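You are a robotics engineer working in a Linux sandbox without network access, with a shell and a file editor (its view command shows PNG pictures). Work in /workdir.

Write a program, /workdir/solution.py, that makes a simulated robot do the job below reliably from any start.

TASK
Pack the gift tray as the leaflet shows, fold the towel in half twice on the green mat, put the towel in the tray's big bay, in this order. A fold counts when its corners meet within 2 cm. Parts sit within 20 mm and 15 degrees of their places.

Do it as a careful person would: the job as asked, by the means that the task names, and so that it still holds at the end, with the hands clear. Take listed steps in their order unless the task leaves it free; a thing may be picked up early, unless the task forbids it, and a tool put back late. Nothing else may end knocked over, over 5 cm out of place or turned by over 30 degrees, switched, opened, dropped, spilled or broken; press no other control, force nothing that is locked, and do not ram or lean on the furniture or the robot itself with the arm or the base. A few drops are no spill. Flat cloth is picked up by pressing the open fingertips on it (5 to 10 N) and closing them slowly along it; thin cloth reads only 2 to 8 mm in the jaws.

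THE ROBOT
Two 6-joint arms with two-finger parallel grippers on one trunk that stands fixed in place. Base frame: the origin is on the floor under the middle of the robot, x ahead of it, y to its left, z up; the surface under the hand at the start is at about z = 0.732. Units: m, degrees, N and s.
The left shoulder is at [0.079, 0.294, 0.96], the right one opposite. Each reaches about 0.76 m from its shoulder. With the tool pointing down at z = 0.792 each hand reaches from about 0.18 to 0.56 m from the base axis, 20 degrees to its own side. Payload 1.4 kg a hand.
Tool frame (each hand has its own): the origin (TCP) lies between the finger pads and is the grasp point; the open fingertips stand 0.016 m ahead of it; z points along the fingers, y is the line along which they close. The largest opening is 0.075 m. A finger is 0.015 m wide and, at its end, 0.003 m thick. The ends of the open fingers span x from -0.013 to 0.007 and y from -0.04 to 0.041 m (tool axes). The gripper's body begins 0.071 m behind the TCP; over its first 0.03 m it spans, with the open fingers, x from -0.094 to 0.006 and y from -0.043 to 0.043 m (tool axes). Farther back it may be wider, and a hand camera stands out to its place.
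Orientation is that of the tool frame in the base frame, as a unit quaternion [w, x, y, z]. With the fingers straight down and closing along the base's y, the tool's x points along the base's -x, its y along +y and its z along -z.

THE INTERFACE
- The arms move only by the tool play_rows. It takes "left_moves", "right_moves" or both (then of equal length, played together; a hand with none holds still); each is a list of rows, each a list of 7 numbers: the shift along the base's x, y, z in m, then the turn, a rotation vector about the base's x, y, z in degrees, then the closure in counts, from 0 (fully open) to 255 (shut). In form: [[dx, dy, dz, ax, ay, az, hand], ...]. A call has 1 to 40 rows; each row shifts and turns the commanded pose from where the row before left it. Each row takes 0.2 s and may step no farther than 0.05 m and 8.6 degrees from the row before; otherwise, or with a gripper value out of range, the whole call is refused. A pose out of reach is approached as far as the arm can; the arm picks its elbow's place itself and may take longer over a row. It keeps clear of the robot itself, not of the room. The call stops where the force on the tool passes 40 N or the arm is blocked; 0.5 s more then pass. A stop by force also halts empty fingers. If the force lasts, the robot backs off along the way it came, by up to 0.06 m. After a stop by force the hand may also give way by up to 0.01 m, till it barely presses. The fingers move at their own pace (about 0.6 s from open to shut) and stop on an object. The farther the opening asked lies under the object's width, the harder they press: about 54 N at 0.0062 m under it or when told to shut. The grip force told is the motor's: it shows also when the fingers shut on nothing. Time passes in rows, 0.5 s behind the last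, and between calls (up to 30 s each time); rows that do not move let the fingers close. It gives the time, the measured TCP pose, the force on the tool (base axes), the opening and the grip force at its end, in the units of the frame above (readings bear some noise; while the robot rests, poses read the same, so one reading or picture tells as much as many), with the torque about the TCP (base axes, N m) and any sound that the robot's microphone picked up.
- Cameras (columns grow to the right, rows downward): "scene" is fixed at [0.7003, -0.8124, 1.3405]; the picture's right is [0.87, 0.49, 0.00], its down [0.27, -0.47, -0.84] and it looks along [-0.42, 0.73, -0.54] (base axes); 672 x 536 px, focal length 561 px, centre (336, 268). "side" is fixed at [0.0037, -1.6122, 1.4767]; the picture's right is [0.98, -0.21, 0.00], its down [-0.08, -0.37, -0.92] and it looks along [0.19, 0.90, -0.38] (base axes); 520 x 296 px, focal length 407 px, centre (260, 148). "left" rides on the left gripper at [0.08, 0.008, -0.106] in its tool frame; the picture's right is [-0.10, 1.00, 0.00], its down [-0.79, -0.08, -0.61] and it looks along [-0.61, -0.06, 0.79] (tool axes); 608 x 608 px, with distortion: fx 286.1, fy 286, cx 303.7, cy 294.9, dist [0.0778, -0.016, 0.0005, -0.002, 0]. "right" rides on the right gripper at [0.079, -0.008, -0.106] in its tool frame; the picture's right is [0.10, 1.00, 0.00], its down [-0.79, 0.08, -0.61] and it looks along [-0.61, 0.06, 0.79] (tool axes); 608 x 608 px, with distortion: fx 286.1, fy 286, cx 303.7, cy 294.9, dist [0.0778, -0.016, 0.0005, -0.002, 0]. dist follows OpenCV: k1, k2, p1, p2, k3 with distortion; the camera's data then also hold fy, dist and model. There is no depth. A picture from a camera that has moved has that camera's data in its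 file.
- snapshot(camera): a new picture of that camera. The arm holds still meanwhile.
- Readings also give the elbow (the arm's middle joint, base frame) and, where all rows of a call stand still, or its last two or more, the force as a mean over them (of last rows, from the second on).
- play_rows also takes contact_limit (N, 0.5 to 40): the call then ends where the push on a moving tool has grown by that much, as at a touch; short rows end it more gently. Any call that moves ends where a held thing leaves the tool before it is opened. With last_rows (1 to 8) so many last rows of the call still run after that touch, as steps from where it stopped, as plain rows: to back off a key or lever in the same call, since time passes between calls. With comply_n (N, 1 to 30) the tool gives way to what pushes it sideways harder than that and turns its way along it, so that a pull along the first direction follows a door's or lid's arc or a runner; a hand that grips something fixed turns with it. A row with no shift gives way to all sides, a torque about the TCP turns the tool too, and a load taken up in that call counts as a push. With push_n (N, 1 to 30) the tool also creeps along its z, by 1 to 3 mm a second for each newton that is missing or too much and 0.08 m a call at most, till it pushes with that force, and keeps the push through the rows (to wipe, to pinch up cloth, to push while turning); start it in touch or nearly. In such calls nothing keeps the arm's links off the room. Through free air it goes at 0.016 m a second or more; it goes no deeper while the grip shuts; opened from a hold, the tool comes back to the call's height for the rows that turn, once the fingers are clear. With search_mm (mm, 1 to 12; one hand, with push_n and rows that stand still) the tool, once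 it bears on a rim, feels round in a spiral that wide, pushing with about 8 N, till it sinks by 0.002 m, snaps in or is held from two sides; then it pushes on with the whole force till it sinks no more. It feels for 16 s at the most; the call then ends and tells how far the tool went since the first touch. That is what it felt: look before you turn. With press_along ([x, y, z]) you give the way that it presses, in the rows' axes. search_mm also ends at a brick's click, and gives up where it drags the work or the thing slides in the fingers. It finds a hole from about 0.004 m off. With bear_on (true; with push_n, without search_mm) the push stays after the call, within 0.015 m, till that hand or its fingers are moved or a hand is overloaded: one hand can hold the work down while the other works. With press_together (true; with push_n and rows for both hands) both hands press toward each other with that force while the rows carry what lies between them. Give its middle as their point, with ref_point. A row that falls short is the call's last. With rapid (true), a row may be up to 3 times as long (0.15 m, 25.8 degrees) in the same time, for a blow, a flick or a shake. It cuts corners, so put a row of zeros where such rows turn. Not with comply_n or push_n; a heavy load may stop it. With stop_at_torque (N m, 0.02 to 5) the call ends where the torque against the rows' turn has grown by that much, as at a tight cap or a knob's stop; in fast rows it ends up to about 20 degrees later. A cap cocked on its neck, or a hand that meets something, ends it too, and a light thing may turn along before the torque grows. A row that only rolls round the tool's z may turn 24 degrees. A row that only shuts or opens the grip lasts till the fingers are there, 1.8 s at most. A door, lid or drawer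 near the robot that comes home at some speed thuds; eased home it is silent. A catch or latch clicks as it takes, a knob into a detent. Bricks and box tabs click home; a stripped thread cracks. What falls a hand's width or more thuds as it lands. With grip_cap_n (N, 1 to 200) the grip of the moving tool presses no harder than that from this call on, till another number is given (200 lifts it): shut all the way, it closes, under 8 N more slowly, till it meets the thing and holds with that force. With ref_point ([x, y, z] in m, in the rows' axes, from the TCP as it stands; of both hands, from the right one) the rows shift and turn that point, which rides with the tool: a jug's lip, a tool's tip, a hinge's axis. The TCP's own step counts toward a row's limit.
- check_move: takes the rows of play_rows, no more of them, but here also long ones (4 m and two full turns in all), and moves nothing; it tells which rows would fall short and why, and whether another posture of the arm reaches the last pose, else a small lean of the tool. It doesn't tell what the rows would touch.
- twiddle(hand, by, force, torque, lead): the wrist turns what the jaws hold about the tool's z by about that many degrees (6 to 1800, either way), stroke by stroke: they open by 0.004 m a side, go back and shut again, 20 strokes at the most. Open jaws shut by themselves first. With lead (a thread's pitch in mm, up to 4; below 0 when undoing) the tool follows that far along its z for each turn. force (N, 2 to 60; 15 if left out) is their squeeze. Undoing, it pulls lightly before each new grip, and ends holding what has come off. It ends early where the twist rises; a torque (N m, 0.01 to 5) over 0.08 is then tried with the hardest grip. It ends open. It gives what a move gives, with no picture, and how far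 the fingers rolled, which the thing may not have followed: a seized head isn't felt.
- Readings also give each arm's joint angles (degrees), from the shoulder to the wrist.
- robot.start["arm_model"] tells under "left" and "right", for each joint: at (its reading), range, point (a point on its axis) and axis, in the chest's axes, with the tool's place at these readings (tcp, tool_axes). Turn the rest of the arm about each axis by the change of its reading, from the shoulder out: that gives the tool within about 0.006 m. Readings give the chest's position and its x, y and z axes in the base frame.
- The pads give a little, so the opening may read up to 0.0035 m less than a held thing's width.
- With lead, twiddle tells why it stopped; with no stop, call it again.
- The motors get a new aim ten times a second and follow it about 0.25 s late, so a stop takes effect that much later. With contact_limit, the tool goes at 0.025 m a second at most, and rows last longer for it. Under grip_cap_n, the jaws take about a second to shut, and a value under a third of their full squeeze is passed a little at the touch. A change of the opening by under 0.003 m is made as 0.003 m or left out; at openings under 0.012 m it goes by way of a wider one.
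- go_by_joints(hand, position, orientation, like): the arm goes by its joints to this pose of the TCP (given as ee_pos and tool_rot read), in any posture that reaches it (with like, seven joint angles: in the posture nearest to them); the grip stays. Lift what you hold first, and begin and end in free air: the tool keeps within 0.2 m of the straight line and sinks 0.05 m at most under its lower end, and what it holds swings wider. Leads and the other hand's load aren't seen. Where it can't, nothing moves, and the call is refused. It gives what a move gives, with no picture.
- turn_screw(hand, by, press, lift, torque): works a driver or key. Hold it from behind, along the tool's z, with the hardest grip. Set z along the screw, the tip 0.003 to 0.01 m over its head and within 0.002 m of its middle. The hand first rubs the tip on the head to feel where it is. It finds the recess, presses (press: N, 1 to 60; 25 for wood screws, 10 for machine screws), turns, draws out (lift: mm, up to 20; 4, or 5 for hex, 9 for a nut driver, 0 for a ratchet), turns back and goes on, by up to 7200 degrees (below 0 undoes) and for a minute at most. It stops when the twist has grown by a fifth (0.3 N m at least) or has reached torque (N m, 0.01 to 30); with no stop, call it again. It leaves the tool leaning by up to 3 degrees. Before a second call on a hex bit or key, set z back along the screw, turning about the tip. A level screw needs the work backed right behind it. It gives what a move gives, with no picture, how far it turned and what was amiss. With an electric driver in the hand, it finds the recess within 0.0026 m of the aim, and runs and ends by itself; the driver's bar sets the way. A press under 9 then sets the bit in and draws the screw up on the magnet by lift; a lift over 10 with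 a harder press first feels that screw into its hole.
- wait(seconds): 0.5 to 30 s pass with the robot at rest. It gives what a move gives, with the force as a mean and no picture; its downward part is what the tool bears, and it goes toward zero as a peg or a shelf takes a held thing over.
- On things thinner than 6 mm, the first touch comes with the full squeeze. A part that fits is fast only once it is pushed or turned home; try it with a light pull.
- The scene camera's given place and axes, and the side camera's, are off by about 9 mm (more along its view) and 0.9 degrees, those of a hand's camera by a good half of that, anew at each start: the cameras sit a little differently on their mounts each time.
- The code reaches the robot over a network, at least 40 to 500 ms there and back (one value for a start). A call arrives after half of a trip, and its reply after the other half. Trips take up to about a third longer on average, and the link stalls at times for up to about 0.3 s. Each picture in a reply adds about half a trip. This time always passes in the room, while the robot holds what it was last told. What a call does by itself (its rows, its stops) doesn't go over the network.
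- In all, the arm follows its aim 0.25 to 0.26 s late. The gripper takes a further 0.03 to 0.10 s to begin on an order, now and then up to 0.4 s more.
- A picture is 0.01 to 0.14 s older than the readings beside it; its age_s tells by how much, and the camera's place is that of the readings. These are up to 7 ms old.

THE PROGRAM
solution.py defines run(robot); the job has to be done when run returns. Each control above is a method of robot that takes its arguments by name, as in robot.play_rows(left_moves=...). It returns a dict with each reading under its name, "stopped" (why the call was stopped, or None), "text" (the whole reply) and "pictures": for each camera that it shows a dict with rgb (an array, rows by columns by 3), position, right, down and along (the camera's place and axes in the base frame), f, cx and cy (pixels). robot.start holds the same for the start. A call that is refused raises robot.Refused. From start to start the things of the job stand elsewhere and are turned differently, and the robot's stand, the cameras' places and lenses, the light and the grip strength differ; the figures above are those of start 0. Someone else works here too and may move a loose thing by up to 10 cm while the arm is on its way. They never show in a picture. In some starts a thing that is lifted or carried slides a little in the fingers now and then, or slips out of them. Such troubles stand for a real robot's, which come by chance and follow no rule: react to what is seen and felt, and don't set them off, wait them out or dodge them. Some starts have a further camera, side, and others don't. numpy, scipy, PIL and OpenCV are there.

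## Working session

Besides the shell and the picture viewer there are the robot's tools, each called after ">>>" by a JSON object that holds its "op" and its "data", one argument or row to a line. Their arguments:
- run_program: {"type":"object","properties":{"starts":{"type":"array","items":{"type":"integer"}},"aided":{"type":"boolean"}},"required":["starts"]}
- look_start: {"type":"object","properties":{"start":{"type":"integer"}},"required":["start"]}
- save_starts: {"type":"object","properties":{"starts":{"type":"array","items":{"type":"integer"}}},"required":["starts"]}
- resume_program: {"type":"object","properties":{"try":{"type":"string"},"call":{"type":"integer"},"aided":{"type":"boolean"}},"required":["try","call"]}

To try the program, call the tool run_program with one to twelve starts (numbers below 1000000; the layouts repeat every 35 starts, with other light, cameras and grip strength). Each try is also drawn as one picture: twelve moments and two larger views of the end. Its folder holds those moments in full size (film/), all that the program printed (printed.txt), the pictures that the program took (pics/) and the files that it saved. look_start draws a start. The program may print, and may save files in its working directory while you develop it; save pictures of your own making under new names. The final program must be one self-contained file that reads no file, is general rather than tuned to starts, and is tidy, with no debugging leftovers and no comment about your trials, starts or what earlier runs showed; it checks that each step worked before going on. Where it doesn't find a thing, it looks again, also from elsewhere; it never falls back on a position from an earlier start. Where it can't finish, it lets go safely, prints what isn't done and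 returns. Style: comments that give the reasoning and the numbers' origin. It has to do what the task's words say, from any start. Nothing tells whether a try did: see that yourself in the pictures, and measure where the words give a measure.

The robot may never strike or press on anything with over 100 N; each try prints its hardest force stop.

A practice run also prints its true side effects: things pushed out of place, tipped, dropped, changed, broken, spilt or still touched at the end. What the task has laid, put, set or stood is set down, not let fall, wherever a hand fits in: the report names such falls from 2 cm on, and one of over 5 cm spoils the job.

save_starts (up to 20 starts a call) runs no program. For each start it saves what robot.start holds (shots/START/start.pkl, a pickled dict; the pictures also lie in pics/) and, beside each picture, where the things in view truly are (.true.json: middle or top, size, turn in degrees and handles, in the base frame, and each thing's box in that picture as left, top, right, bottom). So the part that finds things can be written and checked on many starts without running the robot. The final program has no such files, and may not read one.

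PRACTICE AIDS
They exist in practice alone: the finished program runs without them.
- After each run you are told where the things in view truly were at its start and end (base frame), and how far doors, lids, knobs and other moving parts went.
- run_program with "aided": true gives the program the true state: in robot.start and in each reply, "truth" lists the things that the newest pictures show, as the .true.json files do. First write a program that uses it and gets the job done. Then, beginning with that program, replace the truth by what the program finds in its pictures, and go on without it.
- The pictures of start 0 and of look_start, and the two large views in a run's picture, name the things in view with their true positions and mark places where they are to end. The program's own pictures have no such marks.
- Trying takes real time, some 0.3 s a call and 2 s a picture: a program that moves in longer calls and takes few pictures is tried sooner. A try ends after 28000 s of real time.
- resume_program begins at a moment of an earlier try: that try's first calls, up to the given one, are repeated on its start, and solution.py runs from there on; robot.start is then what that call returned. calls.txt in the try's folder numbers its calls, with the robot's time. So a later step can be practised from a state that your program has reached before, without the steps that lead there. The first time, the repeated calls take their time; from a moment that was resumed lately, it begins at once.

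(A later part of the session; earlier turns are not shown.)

```bash
cd /workdir; cat src/c_parts.py src/d_space.py
```

```text
# ---------------------------------------------------------------------------------------------
# The parts: shapes (mm), grips, and their places as the leaflet shows them
# ---------------------------------------------------------------------------------------------

def rounded_box(half_x, half_y, low, high, radius):
    directions = unit(np.array([d for d in itertools.product((0, 1), repeat=3) if any(d)], float))
    corner = np.array([half_x, half_y, (high - low) / 2]) - radius + radius * directions
    return np.vstack([corner * signs for signs in itertools.product((-1, 1), repeat=3)]) + (
        0, 0, (low + high) / 2)


def turned_shape(*profile):
    """A body of revolution from (radius, height) pairs."""
    angles = np.radians(np.arange(0, 360, 15))
    return np.vstack([np.c_[r * np.cos(angles), r * np.sin(angles), np.full(len(angles), z)]
                      for r, z in profile])


# The right slide, toe towards +x, measured from its silhouettes. The sole: x, right and left edge.
SOLE = np.array([(-94.5, -6, 6), (-91, -17, 17), (-84, -23, 23), (-72, -26.5, 27), (-55, -28, 28.5),
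                 (-35, -28.5, 28.5), (-15, -31.5, 30.5), (10, -35, 35), (33, -37.5, 37.5),
                 (55, -35.5, 37), (70, -30.5, 33.5), (82, -22.5, 28), (90, -12, 21), (94.5, 1, 12)])
# Its side: height, and how far it is drawn in there.
SOLE_SIDE = np.array([(0, 4.5), (5, 1.5), (12, 0), (19, 0.5), (24, 3.5)])
# The strap's rear and front arch: x and y of the right foot, of the left foot, x and z of the top.
STRAP = np.array([(-17, -31, -17, 31, -13, 62), (58, -34, 52, 36, 47, 44)])


def slide_pieces(side):
    pieces = []
    for rows in (SOLE[:6], SOLE[5:8], SOLE[7:]):       # the waist is hollow, each stretch convex
        pieces.append(np.array([(x * (1 - inset / 94.5), y, z) for x, right, left in rows
                                for z, inset in SOLE_SIDE
                                for y in (right + inset * (left - right) / 56,
                                          left - inset * (left - right) / 56)]))
    across = (1 - np.cos(np.radians(np.arange(0, 181, 15)))) / 2
    rise = np.sin(np.radians(np.arange(0, 181, 15)))
    arches = []
    for x0, y0, x1, y1, top_x, top_z in STRAP:
        xs = x0 + (x1 - x0) * across
        arches.append(np.c_[xs + (top_x - (x0 + x1) / 2) * rise, y0 + (y1 - y0) * across,
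                            20 + (top_z - 20) * rise ** 0.8])
    return [("blue", piece * (1, side, 1)) for piece in pieces + [np.vstack(arches)]]


PINCH = np.array([0.0, 0.0, 0.010])       # 6 to 8 mm from the fingertip, whichever way it is tilted
WIDEST_GRIP = 0.069
# A hand that cannot stand square to a part takes it askew; the closing jaws then turn the part.
SKEWS, SKEW_COST = (0, -12, 12, -24, 24), 0.5


class Part:
    """A thing to be packed: convex pieces of one colour each, listed from the bottom up.

    A pinch is (x, y, z, heading of the hand, cost); `turns` are the turns about the vertical
    that leave the part looking as the leaflet shows it; `place` is its (x, y) in the tray.
    """

    def __init__(self, name, pieces, pinches, turns, place):
        self.name, self.turns = name, turns
        self.pieces = [(colour, corners * 1e-3) for colour, corners in pieces]
        self.corners = np.vstack([corners for _, corners in self.pieces])
        self.middle = (self.corners.min(0) + self.corners.max(0)) / 2
        self.place = np.array(place) * 1e-3
        self.faces = [spatial.ConvexHull(corners).equations for _, corners in self.pieces]
        cloud = box_surface(self.corners.min(0), self.corners.max(0), 0.012)
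        self.surface = np.unique(self.corners[spatial.cKDTree(self.corners).query(cloud)[1]], axis=0)
        # A grip is the tool's pose in the part's frame: a pinch, with the hand turned by any
        # angle about the line along which it closes.
        tilts = np.array([pose(-tool_axes(0, tilt) @ PINCH, tool_axes(0, tilt)) for tilt in range(-180, 180, 3)])
        self.grips = np.vstack([flat_pose(x * 1e-3, y * 1e-3, z * 1e-3, heading) @ tilts
                                for x, y, z, heading, _ in pinches])
        self.grip_costs = np.repeat([pinch[-1] for pinch in pinches], len(tilts))
        self.pose = None         # None while it is not known where the part lies

    def solids(self, frame=None):
        return [carry(self.pose if frame is None else frame, corners) for _, corners in self.pieces]

    def is_near(self, frame, distance, angle):
        """Whether the part lies as in this frame, or turned so that it looks the same."""
        gaps = [gap(self.pose, frame @ flat_pose(0, 0, 0, turn - self.turns[0])) for turn in self.turns]
        return any(d < distance and a < angle for d, a in gaps)

    @functools.lru_cache(maxsize=None)
    def width(self, grip):
        """The opening at which the pads meet the part; infinite if more than the pads would."""
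        tool = self.grips[grip]
        body, pads = carry(tool, GRIPPER_POINTS), carry(tool, hand_points(0.0)[len(GRIPPER_POINTS):] * (1, 0, 1))
        extent = 0.0
        for faces in self.faces:
            if (body @ faces[:, :3].T + faces[:, 3]).max(1).min() < 0.002:
                return math.inf
            # Where the lines through the pads, along which they close, enter and leave the piece.
            slopes = faces[:, :3] @ tool[:3, 1] + 1e-9
            cuts = -(pads @ faces[:, :3].T + faces[:, 3]) / slopes
            low, high = cuts[:, slopes < 0].max(1), cuts[:, slopes > 0].min(1)
            extent = max(extent, np.max(np.maximum(-low, high), where=low < high, initial=0.0))
        return 2 * extent if 2 * extent <= WIDEST_GRIP else math.inf


def box_pinches(half_x, half_y, heights):
    """Across the length or the width, at the middle or, to reach further, nearer one end."""
    pinches = []
    for heading, along in ((0, half_x), (90, half_y), (180, half_x), (270, half_y)):
        for share, (z, cost), skew in itertools.product((0, 0.35, 0.65), heights, SKEWS):
            x, y, _ = rot_z(heading) @ (-share * along, 0, 0)
            pinches.append((x, y, z, heading + skew, cost + 5 * share + abs(skew) * SKEW_COST))
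    return pinches


def make_parts():
    """The parts in the leaflet's order. The tray's x points from the slides' heels to their toes."""
    # A slide is held by its sole, as near the strap (and its centre of weight) as the hand fits.
    waist = [(x, 0, 14, heading + skew, abs(x + 26) / 12 + abs(skew) * SKEW_COST)
             for x in (-10, -18, -26, -36, -48, -60, -72) for heading in (0, 180) for skew in SKEWS]
    waist += [(18, 0, 42, heading, 6) for heading in (90, 270)]
    soap = [("white", rounded_box(30, 21, 0, 26, 4.5)), ("blue", rounded_box(28, 11.5, 25.6, 26, 0))]
    brush = [("red", rounded_box(30, 17, 0, 12, 3)), ("cream", rounded_box(26, 13.5, 12, 26, 0))]
    bottle = [("yellow", turned_shape((15, 0), (16, 1), (16, 52), (10, 59))),
              ("white", turned_shape((10, 59), (10, 73)))]
    round_body = [(0, 0, z, heading, cost) for z, cost in ((45, 0), (30, 1))
                  for heading in range(0, 360, 15)]
    return [Part("left slide", slide_pieces(-1), waist, [0], (-30, -50)),
            Part("right slide", slide_pieces(1), waist, [0], (-30, -134)),
            Part("soap", soap, box_pinches(30, 21, ((14, 0), (20, 0.5))), [90, 270], (102, -43)),
            Part("brush", brush, box_pinches(30, 17, ((11, 0),)), [90, 270], (102, -114)),
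            Part("bottle", bottle, round_body, range(0, 360, 15), (102, -157))]


# ---------------------------------------------------------------------------------------------
# Free space
# ---------------------------------------------------------------------------------------------

# The gripper's body and its camera (tool axes), each with 3 mm to spare.
GRIPPER_POINTS = np.vstack([box_surface((-0.097, -0.046, -0.104), (0.009, 0.046, -0.055), 0.018),
                            box_surface((0.065, -0.026, -0.131), (0.105, 0.026, -0.093), 0.014)])
# The wrist's motors and the links are 34 mm in radius at most; balls of 44 mm stand in for them.
LINK_BALL = 0.044 * unit(box_surface((-1, -1, -1), (1, 1, 1), 1.5))


@functools.lru_cache(maxsize=None)
def hand_points(opening):
    """Points on the fingers and the gripper, in the tool frame."""
    levels = np.arange(FINGERTIP_Z, -0.072, -0.003)
    points = [GRIPPER_POINTS]
    for side in (-1, 1):
        corners = finger_points(opening, side).reshape(len(FINGER_Z), -1)
        corners = np.array([np.interp(-levels, -FINGER_Z, column) for column in corners.T])
        corners = corners.T.reshape(-1, 4, 3)
        points += [corners.reshape(-1, 3), corners[::2, :2].mean(1), corners[::2, 2:].mean(1)]
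    return np.vstack(points)


def link_points(hand, joints):
    """Points around the forearm and the wrist."""
    tool, points, axes = arm_chain(hand, joints)
    elbow, pitch, wrist = points[2:5]
    outward = -MIRROR[hand] * axes[4]       # the fifth joint's housing juts out this way
    centres = [elbow + (pitch - elbow) * share for share in (0, 0.25, 0.5, 0.75)]
    centres += [pitch + 0.012 * axes[3], pitch - 0.012 * axes[3], wrist,
                wrist + 0.04 * tool[:3, 2], wrist + 0.075 * outward]
    return (np.array(centres)[:, None] + LINK_BALL).reshape(-1, 3)


FINE_GRID = Grid((0.1, -0.8), (0.9, 0.75), 0.001)
TALL = 2.0
# The platform on which the arms stand, and their feet, as far as the robot keeps clear of them.
ROBOT_SOLIDS = [box_corners((0.0, -0.43, 0.79), (0.165, 0.43, 0.85)),
                box_corners((0.0, 0.24, 0.85), (0.135, 0.36, 1.0)),
                box_corners((0.0, -0.36, 0.85), (0.135, -0.24, 1.0))]
# The tray's floor, its four walls and its two dividers (mm, from the middle of its floor).
TRAY_SOLIDS = [box_corners(low, high) * 1e-3 for low, high in (
    ((-135, -185, -5), (135, 185, 0)),
    ((-135, -185, 0), (-130, 185, 31)), ((130, -185, 0), (135, 185, 31)),
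    ((-135, -185, 0), (135, -180, 31)), ((-135, 180, 0), (135, 185, 31)),
    ((-135, -4.5, 0), (135, 0, 31)), ((70, -185, 0), (74, 0, 31)))]
TOWEL_HALF = np.array([0.131, 0.191])
TOWEL_Z = 0.7365


class Space:
    """The room as a map of heights, with convex solids standing in it."""

    def __init__(self, ground, solids):
        self.heights = ground.copy()
        for corners in solids:
            low, high = FINE_GRID.index(corners.min(0)), FINE_GRID.index(corners.max(0))
            window = np.s_[low[0]:high[0] + 1, low[1]:high[1] + 1]
            cells = FINE_GRID.points[window]
            covered = np.zeros(cells.shape[:2], np.uint8)
            fill_hull(covered, (corners[:, :2] - cells[0, 0])[:, ::-1] / FINE_GRID.cell, 1)
            faces = spatial.ConvexHull(corners).equations
            faces = faces[faces[:, 2] > 0.1]
            tops = (-(cells @ faces[:, :2].T + faces[:, 3]) / faces[:, 2]).min(-1)
            self.heights[window] = np.maximum(self.heights[window], covered * tops)
        self.widened = {}

    def headroom(self, points, margin):
        """How far the lowest of the points stays above whatever is within `margin` of it."""
        if margin not in self.widened:
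            self.widened[margin] = cv2.dilate(self.heights, disc(round(margin / FINE_GRID.cell)))
        return (points[..., 2] - self.widened[margin][FINE_GRID.index(points)]).min()
```

```bash
cd /workdir; cat src/e_arms.py src/f_survey.py src/g_sight.py
```

```text
# ---------------------------------------------------------------------------------------------
# Moving the arms
# ---------------------------------------------------------------------------------------------

ROW_SHIFT, ROW_TURN = 0.040, 7.0     # per row at full pace, safely under 0.05 m and 8.6 degrees
TRAVEL_MARGIN = 0.010                # the hand trails its path by about this much at full pace


def joint_line(*corners):
    """Joint angles along straight lines between the corners, at most 2 degrees apart."""
    return np.vstack([np.linspace(a, b, 2 + int(np.abs(b - a).max() / 2))
                      for a, b in zip(corners, corners[1:])])


def pose_line(*corners):
    """Poses along straight lines between the corners, at most 8 mm and 3 degrees apart."""
    poses = [corners[0]]
    for a, b in zip(corners, corners[1:]):
        distance, angle = gap(a, b)
        count = 1 + int(max(distance / 0.008, angle / 3))
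        poses += [blend(a, b, k / count) for k in range(1, count + 1)]
    return poses


class Arms:
    """Both arms, commanded in true coordinates.

    Every move is reckoned from where the readings put the arm, so errors of tracking never add up.
    """

    def __init__(self, robot):
        self.robot = robot
        self.calibration = Calibration()
        self.joints, self.opening, self.force = {}, {}, {}
        self.slack = {hand: np.zeros(6) for hand in HANDS}
        self.asked_opening = {hand: OPEN for hand in HANDS}
        self.gains = {hand: np.ones(3) for hand in HANDS}      # each camera's white balance
        self.read(robot.start)

    def read(self, reply):
        for hand in HANDS:
            joints = np.delete(reply[hand + "_joint angles"], 2)
            moved = joints - self.joints.get(hand, joints)
            self.slack[hand] = np.where(abs(moved) > 0.25, -BACKLASH * np.sign(moved), self.slack[hand])
            self.joints[hand] = joints
            self.opening[hand] = reply[hand + "_gripper_width"]
            self.force[hand] = np.array(reply[hand + "_contact_force"])

    def tool(self, hand):
        return self.calibration.true_tool(hand, self.joints[hand], self.slack[hand])

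    def reach(self, hand, tools, room=1.0):
        """The joint angles along a run of tool poses; None if the arm cannot follow it."""
        path = []
        for tool in tools:
            joints = self.calibration.joints_for(hand, tool)
            if joint_room(joints) < room or (path and np.abs(joints - path[-1]).max() > 60):
                return None
            path.append(joints)

    def headroom(self, hand, joints, space, margin, opening, load=()):
        """How far the arm, and a load given in tool axes, stay above things within the margin."""
        tool = self.calibration.true_tool(hand, joints)
        links = carry(tool @ inverse(arm_chain(hand, joints)[0]), link_points(hand, joints))
        own = np.vstack([hand_points(round(opening, 3)), np.reshape(load, (-1, 3))])
        return space.headroom(np.vstack([carry(tool, own), links]), margin)

    def is_free(self, hand, path, space, opening, load=()):
        """Whether a path keeps its distance, which may shrink within 6 degrees of its ends."""
        from_ends = np.minimum(np.abs(path - path[0]).max(1), np.abs(path - path[-1]).max(1))
        for k in np.argsort(np.arange(len(path)) % 5, kind="stable"):     # coarse first
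            margin = TRAVEL_MARGIN if from_ends[k] > 6 else 0.0
            if from_ends[k] > 1 and self.headroom(hand, path[k], space, margin, opening, load) < margin:
                return False
        return True

    def send(self, poses, openings, **options):
        """Play rows through the given poses (as the robot reads them); tells why it stopped."""
        rows = {}
        for hand, run in poses.items():
            closures = np.interp(openings[hand], (0, OPEN), (255, 0))
            rows[hand] = [[*map(float, b[:3, 3] - a[:3, 3]),
                           *map(float, rotation_vector(b[:3, :3] @ a[:3, :3].T)), round(closure)]
                          for a, b, closure in zip(run, run[1:], map(float, closures))]
            self.asked_opening[hand] = openings[hand][-1]
        for first in range(0, max(map(len, rows.values())), 40):
            reply = self.robot.play_rows(
                **{hand + "_moves": rows[hand][first:first + 40] for hand in rows}, **options)
            self.read(reply)
            if reply["stopped"]:
                return reply["stopped"]
        return None

    def follow(self, paths, pace=1.0, opening=None, **options):
        """Follow joint paths of equal length, starting and ending gently."""
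        paths = {hand: np.vstack([self.joints[hand], path]) for hand, path in paths.items()}
        steps = []
        for hand, path in paths.items():
            poses = [arm_chain(hand, joints)[0] for joints in path]
            gaps = np.array([gap(a, b) for a, b in zip(poses, poses[1:])])
            steps.append((gaps / (ROW_SHIFT, ROW_TURN)).max(1) / pace + 1e-9)
        progress = np.r_[0, np.max(steps, axis=0).cumsum()]
        rows = np.r_[0, 0.5, np.ones(int(progress[-1])), 0.5, 0].cumsum()    # a last row to settle
        rows *= progress[-1] / rows[-1]
        poses, openings = {}, {}
        for hand, path in paths.items():
            joints = np.array([np.interp(rows, progress, column) for column in path.T]).T
            poses[hand] = [arm_chain(hand, row)[0] for row in joints]
            openings[hand] = [self.asked_opening[hand] if opening is None else opening] * (len(rows) - 1)
        return self.send(poses, openings, **options)

    def move(self, runs, pace=0.5, **options):
        """Take each tool in a straight line through its poses; tells why it stopped."""
        count = max(len(pose_line(self.tool(hand), run[0])) for hand, run in runs.items())
        paths = {}
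        for hand, run in runs.items():
            lead_in = [blend(self.tool(hand), run[0], k / count) for k in range(1, count)]
            paths[hand] = self.reach(hand, lead_in + list(run), room=-3.0)
            if paths[hand] is None:
                raise Trouble(f"the {hand} arm cannot reach where it should go")
        return self.follow(paths, pace, **options)

    def settle(self, hand, goal, tolerance=0.001, tries=3, **options):
        """Go straight to a pose, and go on while friction leaves the tool short of it."""
        for _ in range(tries):
            distance, angle = gap(self.tool(hand), goal)
            if distance < tolerance and angle < 1.5:
                break
            stopped = self.move({hand: [goal]}, **options)
            if stopped:
                return stopped
        return None

    def grip(self, hands, opening, rows=1, **options):
        """Change the opening over a number of rows while the hands stand still."""
        return self.send({hand: [np.eye(4)] * (rows + 1) for hand in hands},
                         {hand: np.linspace(self.asked_opening[hand], opening, rows + 1)[1:]
                          for hand in hands}, **options)

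    def route(self, hand, goal, space, opening):
        """A free joint path to the goal: straight if possible, else with the arm drawn up."""
        start = self.joints[hand]

        def raised(joints, angle):
            joints = joints + np.array([0, -1.0, 0.3, 0.4, 0, 0]) * angle
            return np.clip(joints, JOINT_RANGE[:, 0] + 2, JOINT_RANGE[:, 1] - 2)

        detours = [[]] + [[raised((start + goal) / 2, angle)] for angle in (8, 16)]
        detours += [[raised(start, angle), raised(goal, angle)] for angle in (8, 16, 28)]
        detours += [[raised(start, angle), PARKED[hand], raised(goal, angle)] for angle in (8, 20)]
        paths = (joint_line(start, *detour, goal) for detour in detours)
        return next((path for path in paths if self.is_free(hand, path, space, opening)), None)

    def travel(self, hand, goal, space, opening=OPEN):
        """Take the empty hand through free air to these joint angles."""
        if np.abs(goal - self.joints[hand]).max() < 1 and abs(opening - self.opening[hand]) < 0.004:
            return
        path = self.route(hand, goal, space, max(opening, self.opening[hand]))
        if path is None:
            raise Trouble(f"the {hand} arm finds no free way")
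        if self.follow({hand: path}, opening=opening):
            raise Trouble(f"the {hand} arm was stopped on its way")

    def picture(self, hand):
        view = View(self.robot.snapshot(camera=hand)["pictures"][hand], hand, self.joints[hand],
                    self.slack[hand], self.opening[hand])
        return self.prepare(view)

    def prepare(self, view):
        view.classify(self.gains[view.hand])
        view.mask_hand(self.calibration.mount(view.hand))
        self.calibration.locate(view)
        return view


def posture(hand, x, y, z, heading, tilt, bank):
    return solve_arm(hand, pose((x, y, z), tool_axes(heading, tilt, bank)))


# Out of the other arm's way and high above everything, in front of the own shoulder.
PARKED = {"left": posture("left", 0.29, 0.31, 0.97, 0, 5, 0),
          "right": posture("right", 0.28, -0.42, 0.97, -25, 5, 0)}

# Where the arms look from before anything is known (x, y, z, heading, tilt, bank): high and near
# the robot. Together these views cover the table and turn every joint both ways.
SURVEY = {"left": [(0.42, 0.30, 1.02, 25, 25, 0), (0.44, 0.20, 1.00, -10, 25, 0),
                   (0.48, 0.29, 0.93, -35, 15, -10), (0.45, 0.06, 0.86, -65, 25, -20),
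                   (0.23, 0.03, 0.87, -10, 15, -10), (0.34, 0.20, 1.00, -45, 40, 5),
                   (0.23, 0.23, 0.87, 5, -25, -20), (0.30, 0.26, 0.97, 30, 0, 0)],
          "right": [(0.42, -0.15, 1.00, 10, 25, 0), (0.46, 0.00, 0.98, 95, 35, 0),
                    (0.32, -0.21, 0.92, 95, 10, -30), (0.34, -0.33, 0.87, 70, 30, 15),
                    (0.42, -0.54, 0.90, 35, 15, 0), (0.40, -0.42, 1.00, -15, 20, 0),
                    (0.30, -0.24, 0.88, -65, -5, 30)]}


# ---------------------------------------------------------------------------------------------
# Getting to know the workplace
# ---------------------------------------------------------------------------------------------

MAT_COLOUR = np.array([77.0, 111.0, 88.0])     # the mat in white light: every camera's reference
COARSE_TO_FINE = (30, 30, 20, 15, 10, 6, 4, 3, 2, 1.5, 1, 1, 1)
LEAFLET_SLOPE = 2.5      # rise over run; the leaflet leans back further than that


def look_around(arms, places):
    views = []
    for hand in HANDS:
        for place in places[hand]:
            if arms.follow({hand: joint_line(arms.joints[hand], posture(hand, *place))}):
                raise Trouble(f"the {hand} arm was stopped while looking around")
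            views.append(arms.picture(hand))
        arms.follow({hand: joint_line(arms.joints[hand], PARKED[hand])})
    return views


def calibrate(arms, views):
    """Calibrate from scratch on these views; tells whether mat and tray were found and fit."""
    calibration = arms.calibration = Calibration()
    for hand in HANDS:
        own = [view for view in views if view.hand == hand]
        green = np.vstack([view.colours[opened(view.green & view.clear, 2)] for view in own])
        if len(green) < 2000:
            return False
        arms.gains[hand] = arms.gains[hand] * MAT_COLOUR / np.median(green, axis=0)
        calibration.set_mount(hand, *fit_mount(hand, own))
        for view in own:
            arms.prepare(view)
    mat = find_rectangle(TABLE_GRID.gather(views, MAT_Z, lambda v: 1.0 * v.green - v.table), MAT_HALF)
    tray = find_rectangle(TABLE_GRID.gather(views, 0.75, lambda v: 1.0 * v.wood - v.table - v.green),
                          TRAY_HALF)
    calibration.state[Calibration.MAT] = mat * (1e3, 1e3, 1)
    calibration.state[Calibration.TRAY] = tray * (1e3, 1e3, 1)
    return all(len(misses) > 200 and np.median(misses) < 0.8
               for misses in calibration.refine(views, COARSE_TO_FINE))


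def map_ground(views, calibration, solids):
    """Heights of the table and of what stands tall around the work: the wall and the leaflet.

    A place is free where some view shows the table, the mat or one of the known solids behind it.
    """
    layers = {}
    for view in views:
        layer = opened(view.table | view.green, 2).astype(np.uint8)
        for corners in solids:
            if view.depths(corners).min() > 0.03:
                fill_hull(layer, view.project(corners), 1)
        layers[view] = layer

    def seen_free(z):
        return TABLE_GRID.gather(views, z, layers.get) > 0.5

    free = seen_free(TABLE_Z) | (np.abs(TABLE_GRID.local(calibration.mat)) < MAT_HALF).all(-1)
    free |= (np.abs(TABLE_GRID.local(calibration.tray)) < TRAY_HALF).all(-1)
    free = ~opened(~free, 8)      # gaps under 8 cm across are small things, or glare
    labels = ndimage.label(free)[0]
    free = labels == labels[TABLE_GRID.index(calibration.mat[:3, 3])]
    xs = TABLE_GRID.points[..., 0]
    walled = free.sum(0) < 20
    free |= xs < calibration.mat[0, 3] - MAT_HALF[0] / 2
    heights = TABLE_Z + LEAFLET_SLOPE * (xs - np.maximum.accumulate(xs * free, axis=0))
    heights[:, walled] = TALL
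    for z in (0.78, 0.83):
        heights = np.where(seen_free(z), np.minimum(heights, z), heights)
    return heights[TABLE_GRID.index(FINE_GRID.points)].astype(np.float32)


def survey(arms):
    """Look around and calibrate. Returns the views."""
    arms.follow({"right": joint_line(arms.joints["right"], PARKED["right"])})
    arms.follow({"left": joint_line(arms.joints["left"], PARKED["left"])})
    views = look_around(arms, SURVEY)
    if not calibrate(arms, views):
        # Look again, from a little higher and with the hands turned.
        views = look_around(arms, {hand: [(x, y, z + 0.02, heading - 10, tilt, bank)
                                          for x, y, z, heading, tilt, bank in SURVEY[hand]]
                                   for hand in HANDS})
        if not calibrate(arms, views):
            raise Trouble("the mat and the tray were not found")
    return views


# ---------------------------------------------------------------------------------------------
# Finding the parts
# ---------------------------------------------------------------------------------------------

def model_edges(view, part, frame, spacing=4.0):
    """Points on the part's colour boundaries as the view would show them.

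    Returns them in the part's frame, their outward normals in the picture, and their colours.
    """
    labels = np.zeros((view.height, view.width), np.uint8)
    points, normals, colours = [], [], []
    for colour, corners in part.pieces:
        pixels = view.project(carry(frame, corners))
        fill_hull(labels, pixels, COLOURS.index(colour) + 1)
        ring = cv2.convexHull(pixels.astype(np.float32), returnPoints=False).ravel()
        ring = np.append(ring, ring[0])
        sides = np.diff(pixels[ring], axis=0)
        marks = np.r_[0, np.linalg.norm(sides, axis=1).cumsum()]
        at = np.arange(spacing / 2, marks[-1], max(spacing, marks[-1] / 400))
        points.append(np.array([np.interp(at, marks, column) for column in corners[ring].T]).T)
        along = unit(sides)[np.searchsorted(marks, at) - 1]
        normals.append(np.c_[along[:, 1], -along[:, 0]])
        colours.append(np.full(len(at), COLOURS.index(colour)))
    points, normals, colours = np.vstack(points), np.vstack(normals), np.concatenate(colours)
    beside = view.project(carry(frame, points))[:, None] + normals[:, None] * np.array([[-2], [2]])
    beside = np.round(beside).astype(int)
    keep = ((beside >= 0) & (beside < (view.width, view.height))).all((1, 2))
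    columns, rows = beside[keep].T
    keep[keep] = ((labels[rows[0], columns[0]] == colours[keep] + 1)
                  & (labels[rows[1], columns[1]] != colours[keep] + 1) & view.clear[rows, columns].all(0))
    return points[keep], normals[keep], colours[keep]
```

```bash
cd /workdir; cat src/h_plan.py src/i_pack.py; cat dev/aid.py dev/truthsight.py dev/e8.py dev/build.py dev/ld.py dev/sh2.py
```

```text
# ---------------------------------------------------------------------------------------------
# Planning how a part is moved
# ---------------------------------------------------------------------------------------------

HOVER = 0.060            # above the grip: the fingers are clear and the camera has the part in view
SAFE_Z = 0.835           # with the TCP this high, the fingertips clear the tallest part
RELEASE_SPARE = 0.004    # the jaws open this much wider than the part to let it go
# How much wider than the part the jaws open to take it, the margin kept to its neighbours, and
# what settling for less costs.
APPROACHES = ((0.020, 0.006, 0.0), (0.014, 0.003, 1.5), (0.009, 0.002, 4.0), (0.006, 0.0, 7.0))
CARRY_LIFTS = (0.025, 0.045, 0.075, 0.095, 0.12)     # lowest first: what slips should not fall far
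RELAY_COST = 3.0

Plan = collections.namedtuple("Plan", "cost hand grip opening goal")


class Scene:
    """Where things are, and the ways in which the arms can move a part among them."""

    def __init__(self, arms):
        self.arms = arms
        self.parts = make_parts()
        self.ground = np.full(FINE_GRID.shape, TABLE_Z, np.float32)

    def solids(self, without=None):
        calibration = self.arms.calibration
        solids = [carry(calibration.tray, corners) for corners in TRAY_SOLIDS]
        solids.append(carry(calibration.mat, box_corners((*-MAT_HALF, -0.002), (*MAT_HALF, 0))))
        solids.append(carry(calibration.mat, box_corners((*-TOWEL_HALF, 0), (*TOWEL_HALF, TOWEL_Z - MAT_Z))))
        for part in self.parts:
            if part is not without and part.pose is not None:
                solids += part.solids()
        return solids

    def space(self, without=None):
        return Space(self.ground, self.solids(without) + ROBOT_SOLIDS)

    def look(self, hand):
        view = self.arms.picture(hand)
        self.arms.calibration.refine([view], (3, 2, 1, 1))
        return view

    def go(self, hand, joints, opening=OPEN):
        """Take one hand to these joint angles, the other having got out of its way."""
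        space = self.space()
        for other in HANDS:
            if other != hand:
                self.arms.travel(other, PARKED[other], space)
        self.arms.travel(hand, joints, space, opening)

    def overhead(self, hand, tool):
        """Joint angles straight above a pose, if possible above all that may be put there."""
        heights = np.arange(max(SAFE_Z - tool[2, 3], HOVER), HOVER - 0.01, -0.01)
        paths = (self.arms.reach(hand, [shifted(tool, height * UP)]) for height in [*heights, HOVER])
        return next(path[0] for path in paths if path is not None)

    def rise(self, hand, height):
        """Lift the hand straight up, as far as it can."""
        tools = [shifted(self.arms.tool(hand), step * UP) for step in np.arange(0.005, height + 0.001, 0.005)]
        tools = list(itertools.takewhile(lambda tool: self.arms.reach(hand, [tool], 0.0) is not None, tools))
        if tools:
            self.arms.move({hand: tools}, pace=0.3)

    def in_tray(self, frame):
        return (np.abs(carry(inverse(self.arms.calibration.tray), frame[:3, 3])[:2]) < TRAY_HALF).all()

    def is_packed(self, part):
        place = self.arms.calibration.tray @ flat_pose(*part.place, 0, part.turns[0])
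        return part.is_near(place, 0.014, 10) and abs(part.pose[2, 3] - TRAY_FLOOR_Z) < 0.006

    def places(self, part):
        """The poses in the tray that look as the leaflet shows the part, with their costs.

        Where the hand does not fit in, a small part may be let go of askew or a few mm up.
        """
        leeway = [(0, 0, 0, 0)]
        if len(part.turns) == 2:
            leeway += [(x, z, yaw, 3 + 0.5 * (z + abs(yaw)) - 0.2 * x)
                       for x, z, yaw in itertools.product((0, -3), (0, 3, 7), (0, -5, 5))]
        frames = [self.arms.calibration.tray @ flat_pose(*part.place + (x * 1e-3, 0), z * 1e-3, turn + yaw)
                  for x, z, yaw, _ in leeway for turn in part.turns]
        return np.array(frames), np.repeat([cost for *_, cost in leeway], len(part.turns)).astype(float)

    def relays(self, part):
        """Poses on the towel where one hand can leave a part for the other, with their costs."""
        frames, costs = [], []
        for x, y, yaw in itertools.product(np.arange(-0.09, 0.1, 0.03), np.arange(-0.15, 0.16, 0.05),
                                           range(0, 360, 20) if len(part.turns) < 4 else range(0, 360, 15)):
            frame = flat_pose(x, y, TOWEL_Z - MAT_Z, yaw)
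            if (np.abs(carry(frame, part.corners)[:, :2]) < TOWEL_HALF - 0.012).all():
                frames.append(self.arms.calibration.mat @ frame)
                costs.append(5 * math.hypot(x, y))
        return np.array(frames), np.array(costs)

    def strain(self, hand, frames, grips):
        """For each frame and grip, how awkward the arm's posture is; infinite if out of reach."""
        tools = frames[:, None] @ grips
        joints = self.arms.calibration.rough_joints(hand, tools)
        room = joint_room(joints)
        tilt = np.degrees(np.arcsin(np.clip(-tools[..., 2, 0], -1, 1)))
        cost = (((tilt - 18) / 20) ** 2 + (joints[..., 5] / 70) ** 2 + (tools[..., 2, 1] / 0.15) ** 2
                + 20 / np.maximum(room, 1))
        return np.where((room > 3) & (tools[..., 2, 2] < -0.5), cost, np.inf)

    def fits(self, hand, tool, opening, space, margin):
        """Whether the arm can come straight down to this pose, the jaws this far open."""
        path = self.arms.reach(hand, [tool, shifted(tool, HOVER * UP)])
        return path is not None and self.arms.headroom(hand, path[0], space, margin, opening) > 0.001

    def approach(self, hand, part, frame, grip, space):
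        """The opening with which this grip can be taken, and its cost; None if it cannot."""
        width = part.width(grip)
        for spare, margin, cost in APPROACHES if width < OPEN else ():
            opening = min(width + spare, OPEN)
            if self.fits(hand, frame @ part.grips[grip], opening, space, margin):
                return opening, cost + max(0.0, width - 0.061) * 500
        return None

    def releases(self, hand, part, frame, grip, space):
        """Whether there is room to set the part down there and to let go."""
        width = part.width(grip)
        return width < OPEN and self.fits(hand, frame @ part.grips[grip], width + RELEASE_SPARE, space, 0.0)

    def carry_path(self, hand, start, goal, load, width, space):
        """The lowest free way from above one tool pose to above another, as joint angles."""
        base = ARM_BASE[hand] * (1, 1, 0)
        bearings = [math.degrees(math.atan2(tool[1, 3] - base[1], tool[0, 3] - base[0]))
                    for tool in (start, goal)]
        ends = [inverse(pose(base, rot_z(bearing))) @ tool for bearing, tool in zip(bearings, (start, goal))]
        count = 6 + int(abs(bearings[1] - bearings[0]) / 2 + len(pose_line(*ends)) / 2)
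        # The arm swings, and seen from it the tool goes in a line, bowed in or out if need be.
        # Swinging first takes the hand away from the wall; swinging last, from the leaflet.
        orders = (((0, 1), (0, 1)), ((0, 0.7), (0.35, 1)), ((0.35, 1), (0, 0.7)))
        for lift, bow, (swing, line) in itertools.product(CARRY_LIFTS, (0.0, -0.06, 0.06), orders):
            tools = [pose(base + lift * UP, rot_z(np.interp(share, swing, bearings)))
                     @ shifted(blend(*ends, np.interp(share, line, (0, 1))),
                               (bow * math.sin(math.pi * share), 0, 0))
                     for share in np.linspace(0, 1, count)]
            if (joint_room(self.arms.calibration.rough_joints(hand, np.array(tools))) > 1).all():
                path = self.arms.reach(hand, tools, room=0.0)
                if path is not None and self.arms.is_free(hand, path, space, width, load):
                    return path
        return None

    def plan(self, hand, part, start, goals, goal_costs, space):
        """The cheapest way for one hand to move the part to one of the goals; None if none."""
        picks = self.strain(hand, start[None], part.grips)[0] + part.grip_costs
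        grips = np.flatnonzero(picks < picks.min() + 20)
        if not len(grips) or not len(goals):
            return None
        costs = picks[grips] + self.strain(hand, goals, part.grips[grips]) + goal_costs[:, None]
        best, failures = None, 0
        for column in np.argsort(costs.min(0)):
            grip, ranking = grips[column], np.argsort(costs[:, column])
            if costs[ranking[0], column] >= (best.cost if best else np.inf) or failures > 12:
                break
            approach = self.approach(hand, part, start, grip, space)
            for row in ranking[:20] if approach else []:
                cost, tool = costs[row, column] + approach[1], goals[row] @ part.grips[grip]
                if cost >= (best.cost if best else np.inf) or not self.releases(hand, part, goals[row], grip, space):
                    continue
                load = carry(inverse(part.grips[grip]), part.surface)
                if self.carry_path(hand, start @ part.grips[grip], tool, load, part.width(grip), space) is None:
                    failures += 1
                    break
                best = Plan(cost, hand, grip, approach[0], goals[row])
        return best

    def next_move(self, part):
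        """Straight into the tray if the right hand can do that well, else by way of the towel."""
        space, (places, place_costs) = self.space(without=part), self.places(part)
        direct = self.plan("right", part, part.pose, places, place_costs, space)
        # The best grips for the last move tell what it would cost to go on from each relay.
        square = np.flatnonzero(part.grip_costs < 4)
        endings = self.strain("right", places, part.grips[square]) + part.grip_costs[square] + place_costs[:, None]
        grips = {}
        for row, column in zip(*np.unravel_index(np.argsort(endings, axis=None), endings.shape)):
            if len(grips) == 24 or endings[row, column] > min(grips.values(), default=50) + 3:
                break
            if self.releases("right", part, places[row], square[column], space):
                grips.setdefault(square[column], endings[row, column])
        if not grips:
            return direct
        relays, costs = self.relays(part)
        costs += RELAY_COST + (self.strain("right", relays, part.grips[list(grips)]) + list(grips.values())).min(1)
        useful = costs < min(direct.cost if direct else np.inf, costs.min() + 6)
        plans = [self.plan(hand, part, part.pose, relays[useful], costs[useful], space) for hand in HANDS]
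        return min((plan for plan in plans + [direct] if plan), default=None)


# ---------------------------------------------------------------------------------------------
# Packing the parts
# ---------------------------------------------------------------------------------------------

class Packer:
    """Moves the parts into the tray, one look and one move at a time."""

    def __init__(self, scene):
        self.scene, self.arms = scene, scene.arms

    def grasp(self, part, plan):
        """Take the part; tells whether the jaws hold it. The part is looked at on the way down."""
        arms, scene, hand = self.arms, self.scene, plan.hand
        planned = part.pose
        scene.go(hand, scene.overhead(hand, planned @ part.grips[plan.grip]), plan.opening)
        for height in (HOVER / 2, 0.0):
            if not scene.recheck(part, [scene.look(hand)]) or not part.is_near(planned, 0.008, 6):
                return False
            arms.settle(hand, shifted(part.pose @ part.grips[plan.grip], height * UP), pace=0.3)
        if gap(arms.tool(hand), part.pose @ part.grips[plan.grip])[0] > 0.005:
            return False
        arms.grip([hand], part.width(plan.grip) - 0.002, rows=3)
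        arms.grip([hand], 0.0, rows=2)
        return abs(arms.opening[hand] - part.width(plan.grip)) < 0.015

    def withdraw(self, hand, opening):
        self.arms.grip([hand], min(opening, OPEN), rows=2)
        self.scene.rise(hand, HOVER)

    def move(self, part, plan):
        arms, scene, hand = self.arms, self.scene, plan.hand
        if not self.grasp(part, plan):
            self.withdraw(hand, plan.opening)
            return
        width, space = arms.opening[hand], scene.space(without=part)
        held = inverse(part.grips[plan.grip])
        start = arms.tool(hand)
        arms.move({hand: [shifted(start, CARRY_LIFTS[0] * UP)]}, pace=0.25)
        held = scene.in_hand(part, held, scene.look(hand))
        path = scene.carry_path(hand, start, plan.goal @ inverse(held), carry(held, part.surface), width, space)
        arms.move({hand: [arms.calibration.true_tool(hand, path[0])]}, pace=0.3)
        arms.follow({hand: path}, pace=0.5)
        held = scene.in_hand(part, held, scene.look(hand))
        goal = plan.goal @ inverse(held)
        above = shifted(goal, (arms.tool(hand)[2, 3] - goal[2, 3]) * UP)
        arms.settle(hand, above, pace=0.3)
        arms.move({hand: [shifted(goal, 0.008 * UP)]}, pace=0.2)
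        arms.settle(hand, goal, pace=0.15, tries=2)
        held = scene.in_hand(part, held, scene.look(hand))
        if part.name == "brush" and scene.in_tray(plan.goal):
            arms.settle(hand, shifted(goal, 0.007 * arms.calibration.tray[:3, 1]), pace=0.1)
        part.pose = arms.tool(hand) @ held
        self.withdraw(hand, width + RELEASE_SPARE + 0.002)
        scene.recheck(part, [scene.look(hand)])

    def pack(self, part):
        for _ in range(6):
            if part.pose is None:
                self.scene.search(part)
            if self.scene.is_packed(part):
                return
            plan = self.scene.next_move(part)
            if plan is None:
                raise Trouble(f"no hand can take the {part.name}")
            self.move(part, plan)
        raise Trouble(f"the {part.name} did not get to its place")
# ---- development harness (never part of the final program)
import pickle, time, traceback
np.set_printoptions(linewidth=220,suppress=True,precision=4)
def out(*a):
    with open('out.txt','a') as f: print(*a,file=f)
class Tap:
    """logs calls and keeps pictures"""
    def __init__(s,robot):
        s.robot=robot; s.start=robot.start; s.Refused=robot.Refused; s.log=[]; s.last=robot.start; s.T={}; s.n=0; s.t0=time.time(); s.note(robot.start)
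    def note(s,r):
        T=r.get('truth') or []; T=T['things'] if isinstance(T,dict) else T
        for t in T: s.T[t['name']]=t
        return T
    def play_rows(s,**k):
        t=time.time(); r=s.robot.play_rows(**k); s.last=r; s.n+=1
        hs=[h for h in HANDS if h+'_moves' in k]
        out('#%d t%.1f (%.0f+%.1f)'%(s.n,r['t'],t-s.t0,time.time()-t),len(k[hs[0]+'_moves']),{a:b for a,b in k.items() if 'moves' not in a} or '',*[x for h in hs for x in (h[0],r[h+'_ee_pos'],np.delete(r[h+'_joint angles'],2).round().astype(int),'F',r[h+'_contact_force'],'w',r[h+'_gripper_width'],r[h+'_grasp_force'])],r['stopped'] or '', [l for l in r['text'].split('\n') if 'sound' in l.lower() or 'heard' in l.lower()] or '')
        return r
    def snapshot(s,camera):
        t=time.time(); r=s.robot.snapshot(camera=camera); s.n+=1; T=s.note(r)
        s.log.append(dict(n=s.n,cam=camera,pic=dict(r['pictures'][camera]),truth=T,read={k:v for k,v in s.last.items() if k not in('pictures','truth','text')}))
        out('#%d snap'%s.n,camera,'idx',len(s.log)-1,'(%.1f)'%(time.time()-t))
        return r
    def save(s,**extra):
        pickle.dump(dict(log=s.log,T=s.T,**extra),open('log.pkl','wb'))
_pic=Arms.picture
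def _picture(self,hand):
    v=_pic(self,hand); self.robot.log[-1].update(joints=v.joints,slack=v.slack,opening=v.opening,view=None); return v
Arms.picture=_picture
def gauge(arms,T):
    m=T['green mat']; return arms.calibration.mat@inverse(flat_pose(*m['top'][:2],MAT_Z,wrap(m['yaw']+90,180)))
NAMES=['blue left-foot slide','blue right-foot slide','soap bar','nail brush','bubble bath']
def run(robot):
    tap=Tap(robot); arms=Arms(tap)
    try: arms=experiment(tap,arms) or arms
    except Exception: out(traceback.format_exc()); print(traceback.format_exc()[-1200:])
    tap.save(state=arms.calibration.state,cov=arms.calibration.covariance,gains=arms.gains)
def checkpoint(tap,obj):
    class P(pickle.Pickler):
        def persistent_id(s,o):
            if o is tap: return 'tap'
            if isinstance(o,type) and o.__name__ in globals() and globals()[o.__name__] is o: return 'cls:'+o.__name__
    with open('ck_%d.pkl'%tap.n,'wb') as f: P(f).dump((obj,tap.T))
    out('CHECKPOINT',tap.n)
def restore(tap,run,n):
    class U(pickle.Unpickler):
        def persistent_load(s,p): return tap if p=='tap' else globals()[p[4:]]
    obj,T=U(open(f'/workdir/runs/{run}/ck_{n}.pkl','rb')).load(); tap.T={**T,**tap.T}; tap.n=n; return obj
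def true_pose(tap,arms,part,like=None):
    n=NAMES[['left slide','right slide','soap','brush','bottle'].index(part.name)]; t=tap.T[n]
    F=gauge(arms,tap.T)@flat_pose(*t['centre'][:2],t['foot_top_z'][0],t['yaw']+(90 if 'slide' in n else 0))
    if like is not None:
        F=min((F@flat_pose(0,0,0,u-part.turns[0]) for u in (part.turns if len(part.turns)<4 else range(360))),key=lambda f:gap(f,like)[1])
    return F,t
def brief(t): return {k:v for k,v in t.items() if k not in('name','box','handles','kind')}
def _recheck(self,part,views):
    tap=self.arms.robot; F,t=true_pose(tap,self.arms,part,part.pose); d=inverse(part.pose)@F
    out('RECHECK',part.name,(d[:3,3]*1e3).round(1),round(yaw_of(d),1),brief(t)); tap.log[-1].update(part=part.name,kind='rest',prior=part.pose,state=self.arms.calibration.state.copy())
    part.pose=F; return True
def _in_hand(self,part,held,view):
    tap=self.arms.robot; P=view.tool@held; F,t=true_pose(tap,self.arms,part,P); d=inverse(P)@F
    out('INHAND',part.name,(d[:3,3]*1e3).round(1),round(yaw_of(d),1),'w',view.opening,brief(t)); tap.log[-1].update(part=part.name,kind='held',prior=P,state=self.arms.calibration.state.copy())
    return held
Scene.recheck=_recheck; Scene.in_hand=_in_hand
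_nm=Scene.next_move
def _next(self,part):
    t=time.time(); pl=_nm(self,part)
    if pl:
        g=part.grips[pl.grip]; T=part.pose@g
        out('PLAN',part.name,pl.hand,'c%.1f'%pl.cost,'tilt%d'%np.degrees(np.arcsin(-T[2,0])),'pin',((g[:3,3]+g[:3,:3]@PINCH)*1e3).round(),'hd%d'%np.degrees(np.arctan2(-g[0,1],g[1,1])),'w%d o%d'%(part.width(pl.grip)*1e3,pl.opening*1e3),'goal',pl.goal[:3,3].round(3),round(yaw_of(pl.goal)),'%.1fs'%(time.time()-t))
    return pl
Scene.next_move=_next
def experiment(tap,arms):
    views=survey(arms); sc=Scene(arms)
    for p in sc.parts: p.pose=true_pose(tap,arms,p)[0]
    sc.ground=map_ground(views,arms.calibration,sc.solids())
    cv2.imwrite('ground.png',np.clip((sc.ground-.72)*800,0,255).astype(np.uint8)[::-1,::-1])
    pk=Packer(sc)
    for p in sc.parts:
        try: pk.pack(p)
        except Trouble as e: out('TROUBLE',e); print(e)
    for h in HANDS: sc.go(h,PARKED[h])
import glob,sys
def source(upto='z'):
    return ''.join(open(f).read() for f in sorted(glob.glob('/workdir/src/[a-z]_*.py')) if f.split('/')[-1][0]<=upto)
def load(upto='z'):
    import types; m=types.ModuleType('sol'); sys.modules['sol']=m; open('/workdir/dev/_sol.py','w').write(source(upto)); exec(compile(source(upto),'/workdir/dev/_sol.py','exec'),m.__dict__); return m
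if __name__=='__main__':
    s=source()
    for f in sys.argv[1:]: s+='\n'+open('/workdir/dev/'+f).read()
    open('/workdir/solution.py','w').write(s)
import os; os.environ['OMP_NUM_THREADS']='1'
import build,pickle,time; build.load('y'); from sol import *
np.set_printoptions(linewidth=220,suppress=True,precision=4)
class FakeRobot:
    def __init__(s,start): s.start=start
def load(run):
    d=pickle.load(open(f'/workdir/runs/{run}/log.pkl','rb')); arms=Arms(FakeRobot(d['log'][0]['read']))
    arms.calibration.state=d['state']; arms.calibration.covariance=d['cov']; arms.gains=d['gains']; V=[]
    for e in d['log']:
        if e['cam'] in HANDS: v=arms.prepare(View(e['pic'],e['cam'],e['joints'],e['slack'],e['opening']))
        else: v=View(e['pic']); v.classify(np.ones(3))
        v.e=e; V.append(v)
    m=d['T'].get('green mat'); G=arms.calibration.mat@inverse(flat_pose(*m['top'][:2],MAT_Z,wrap(m['yaw']+90,180))) if m else None
    return arms,V,d,G
NAMES=['blue left-foot slide','blue right-foot slide','soap bar','nail brush','bubble bath']
def crop(v,c,size,out=300,img=None):
    u=v.project(np.array([c]))[0]; z=((c-v.camera[:3,3])@v.camera[:3,2]); k=out/(size*286/z*(1+.5*np.sum(((u-v.centre)/286)**2)))
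    M=np.array([[k,0,out/2-k*u[0]],[0,k,out/2-k*u[1]]]); return cv2.warpAffine(v.rgb if img is None else img,M,(out,out),flags=cv2.INTER_CUBIC),M
def sheet(ims,cols,name='m'):
    ims=list(ims); ims+=[np.zeros_like(ims[0])]*(-len(ims)%cols)
    cv2.imwrite(f'/workdir/pics/{name}.png',np.vstack([np.hstack(ims[i:i+cols]) for i in range(0,len(ims),cols)])[:,:,::-1])
import sys,pickle,cv2,numpy as np
# usage: sh2.py cols x0 y0 x1 y1 scale run:idx,idx ...
cols=int(sys.argv[1]); x0,y0,x1,y1=map(int,sys.argv[2:6]); k=float(sys.argv[6]); ims=[]
for a in sys.argv[7:]:
    run,idx=a.split(':'); L=pickle.load(open(f'/workdir/runs/{run}/log.pkl','rb'))['log']
    for i in map(int,idx.split(',')):
        e=L[i]; im=np.zeros((y1-y0,x1-x0,3),np.uint8); c=e['pic']['rgb'][y0:y1,x0:x1]; im[:c.shape[0],:c.shape[1]]=c
        im=cv2.resize(im,None,fx=k,fy=k,interpolation=cv2.INTER_CUBIC if k>1 else cv2.INTER_AREA); cv2.putText(im,run[9:]+' '+str(i)+e['cam'][0],(3,14),0,.5,(255,255,0),1); ims.append(im)
ims+=[np.zeros_like(ims[0])]*(-len(ims)%cols)
cv2.imwrite('/workdir/pics/m.png',np.vstack([np.hstack(ims[i:i+cols]) for i in range(0,len(ims),cols)])[:,:,::-1])
```

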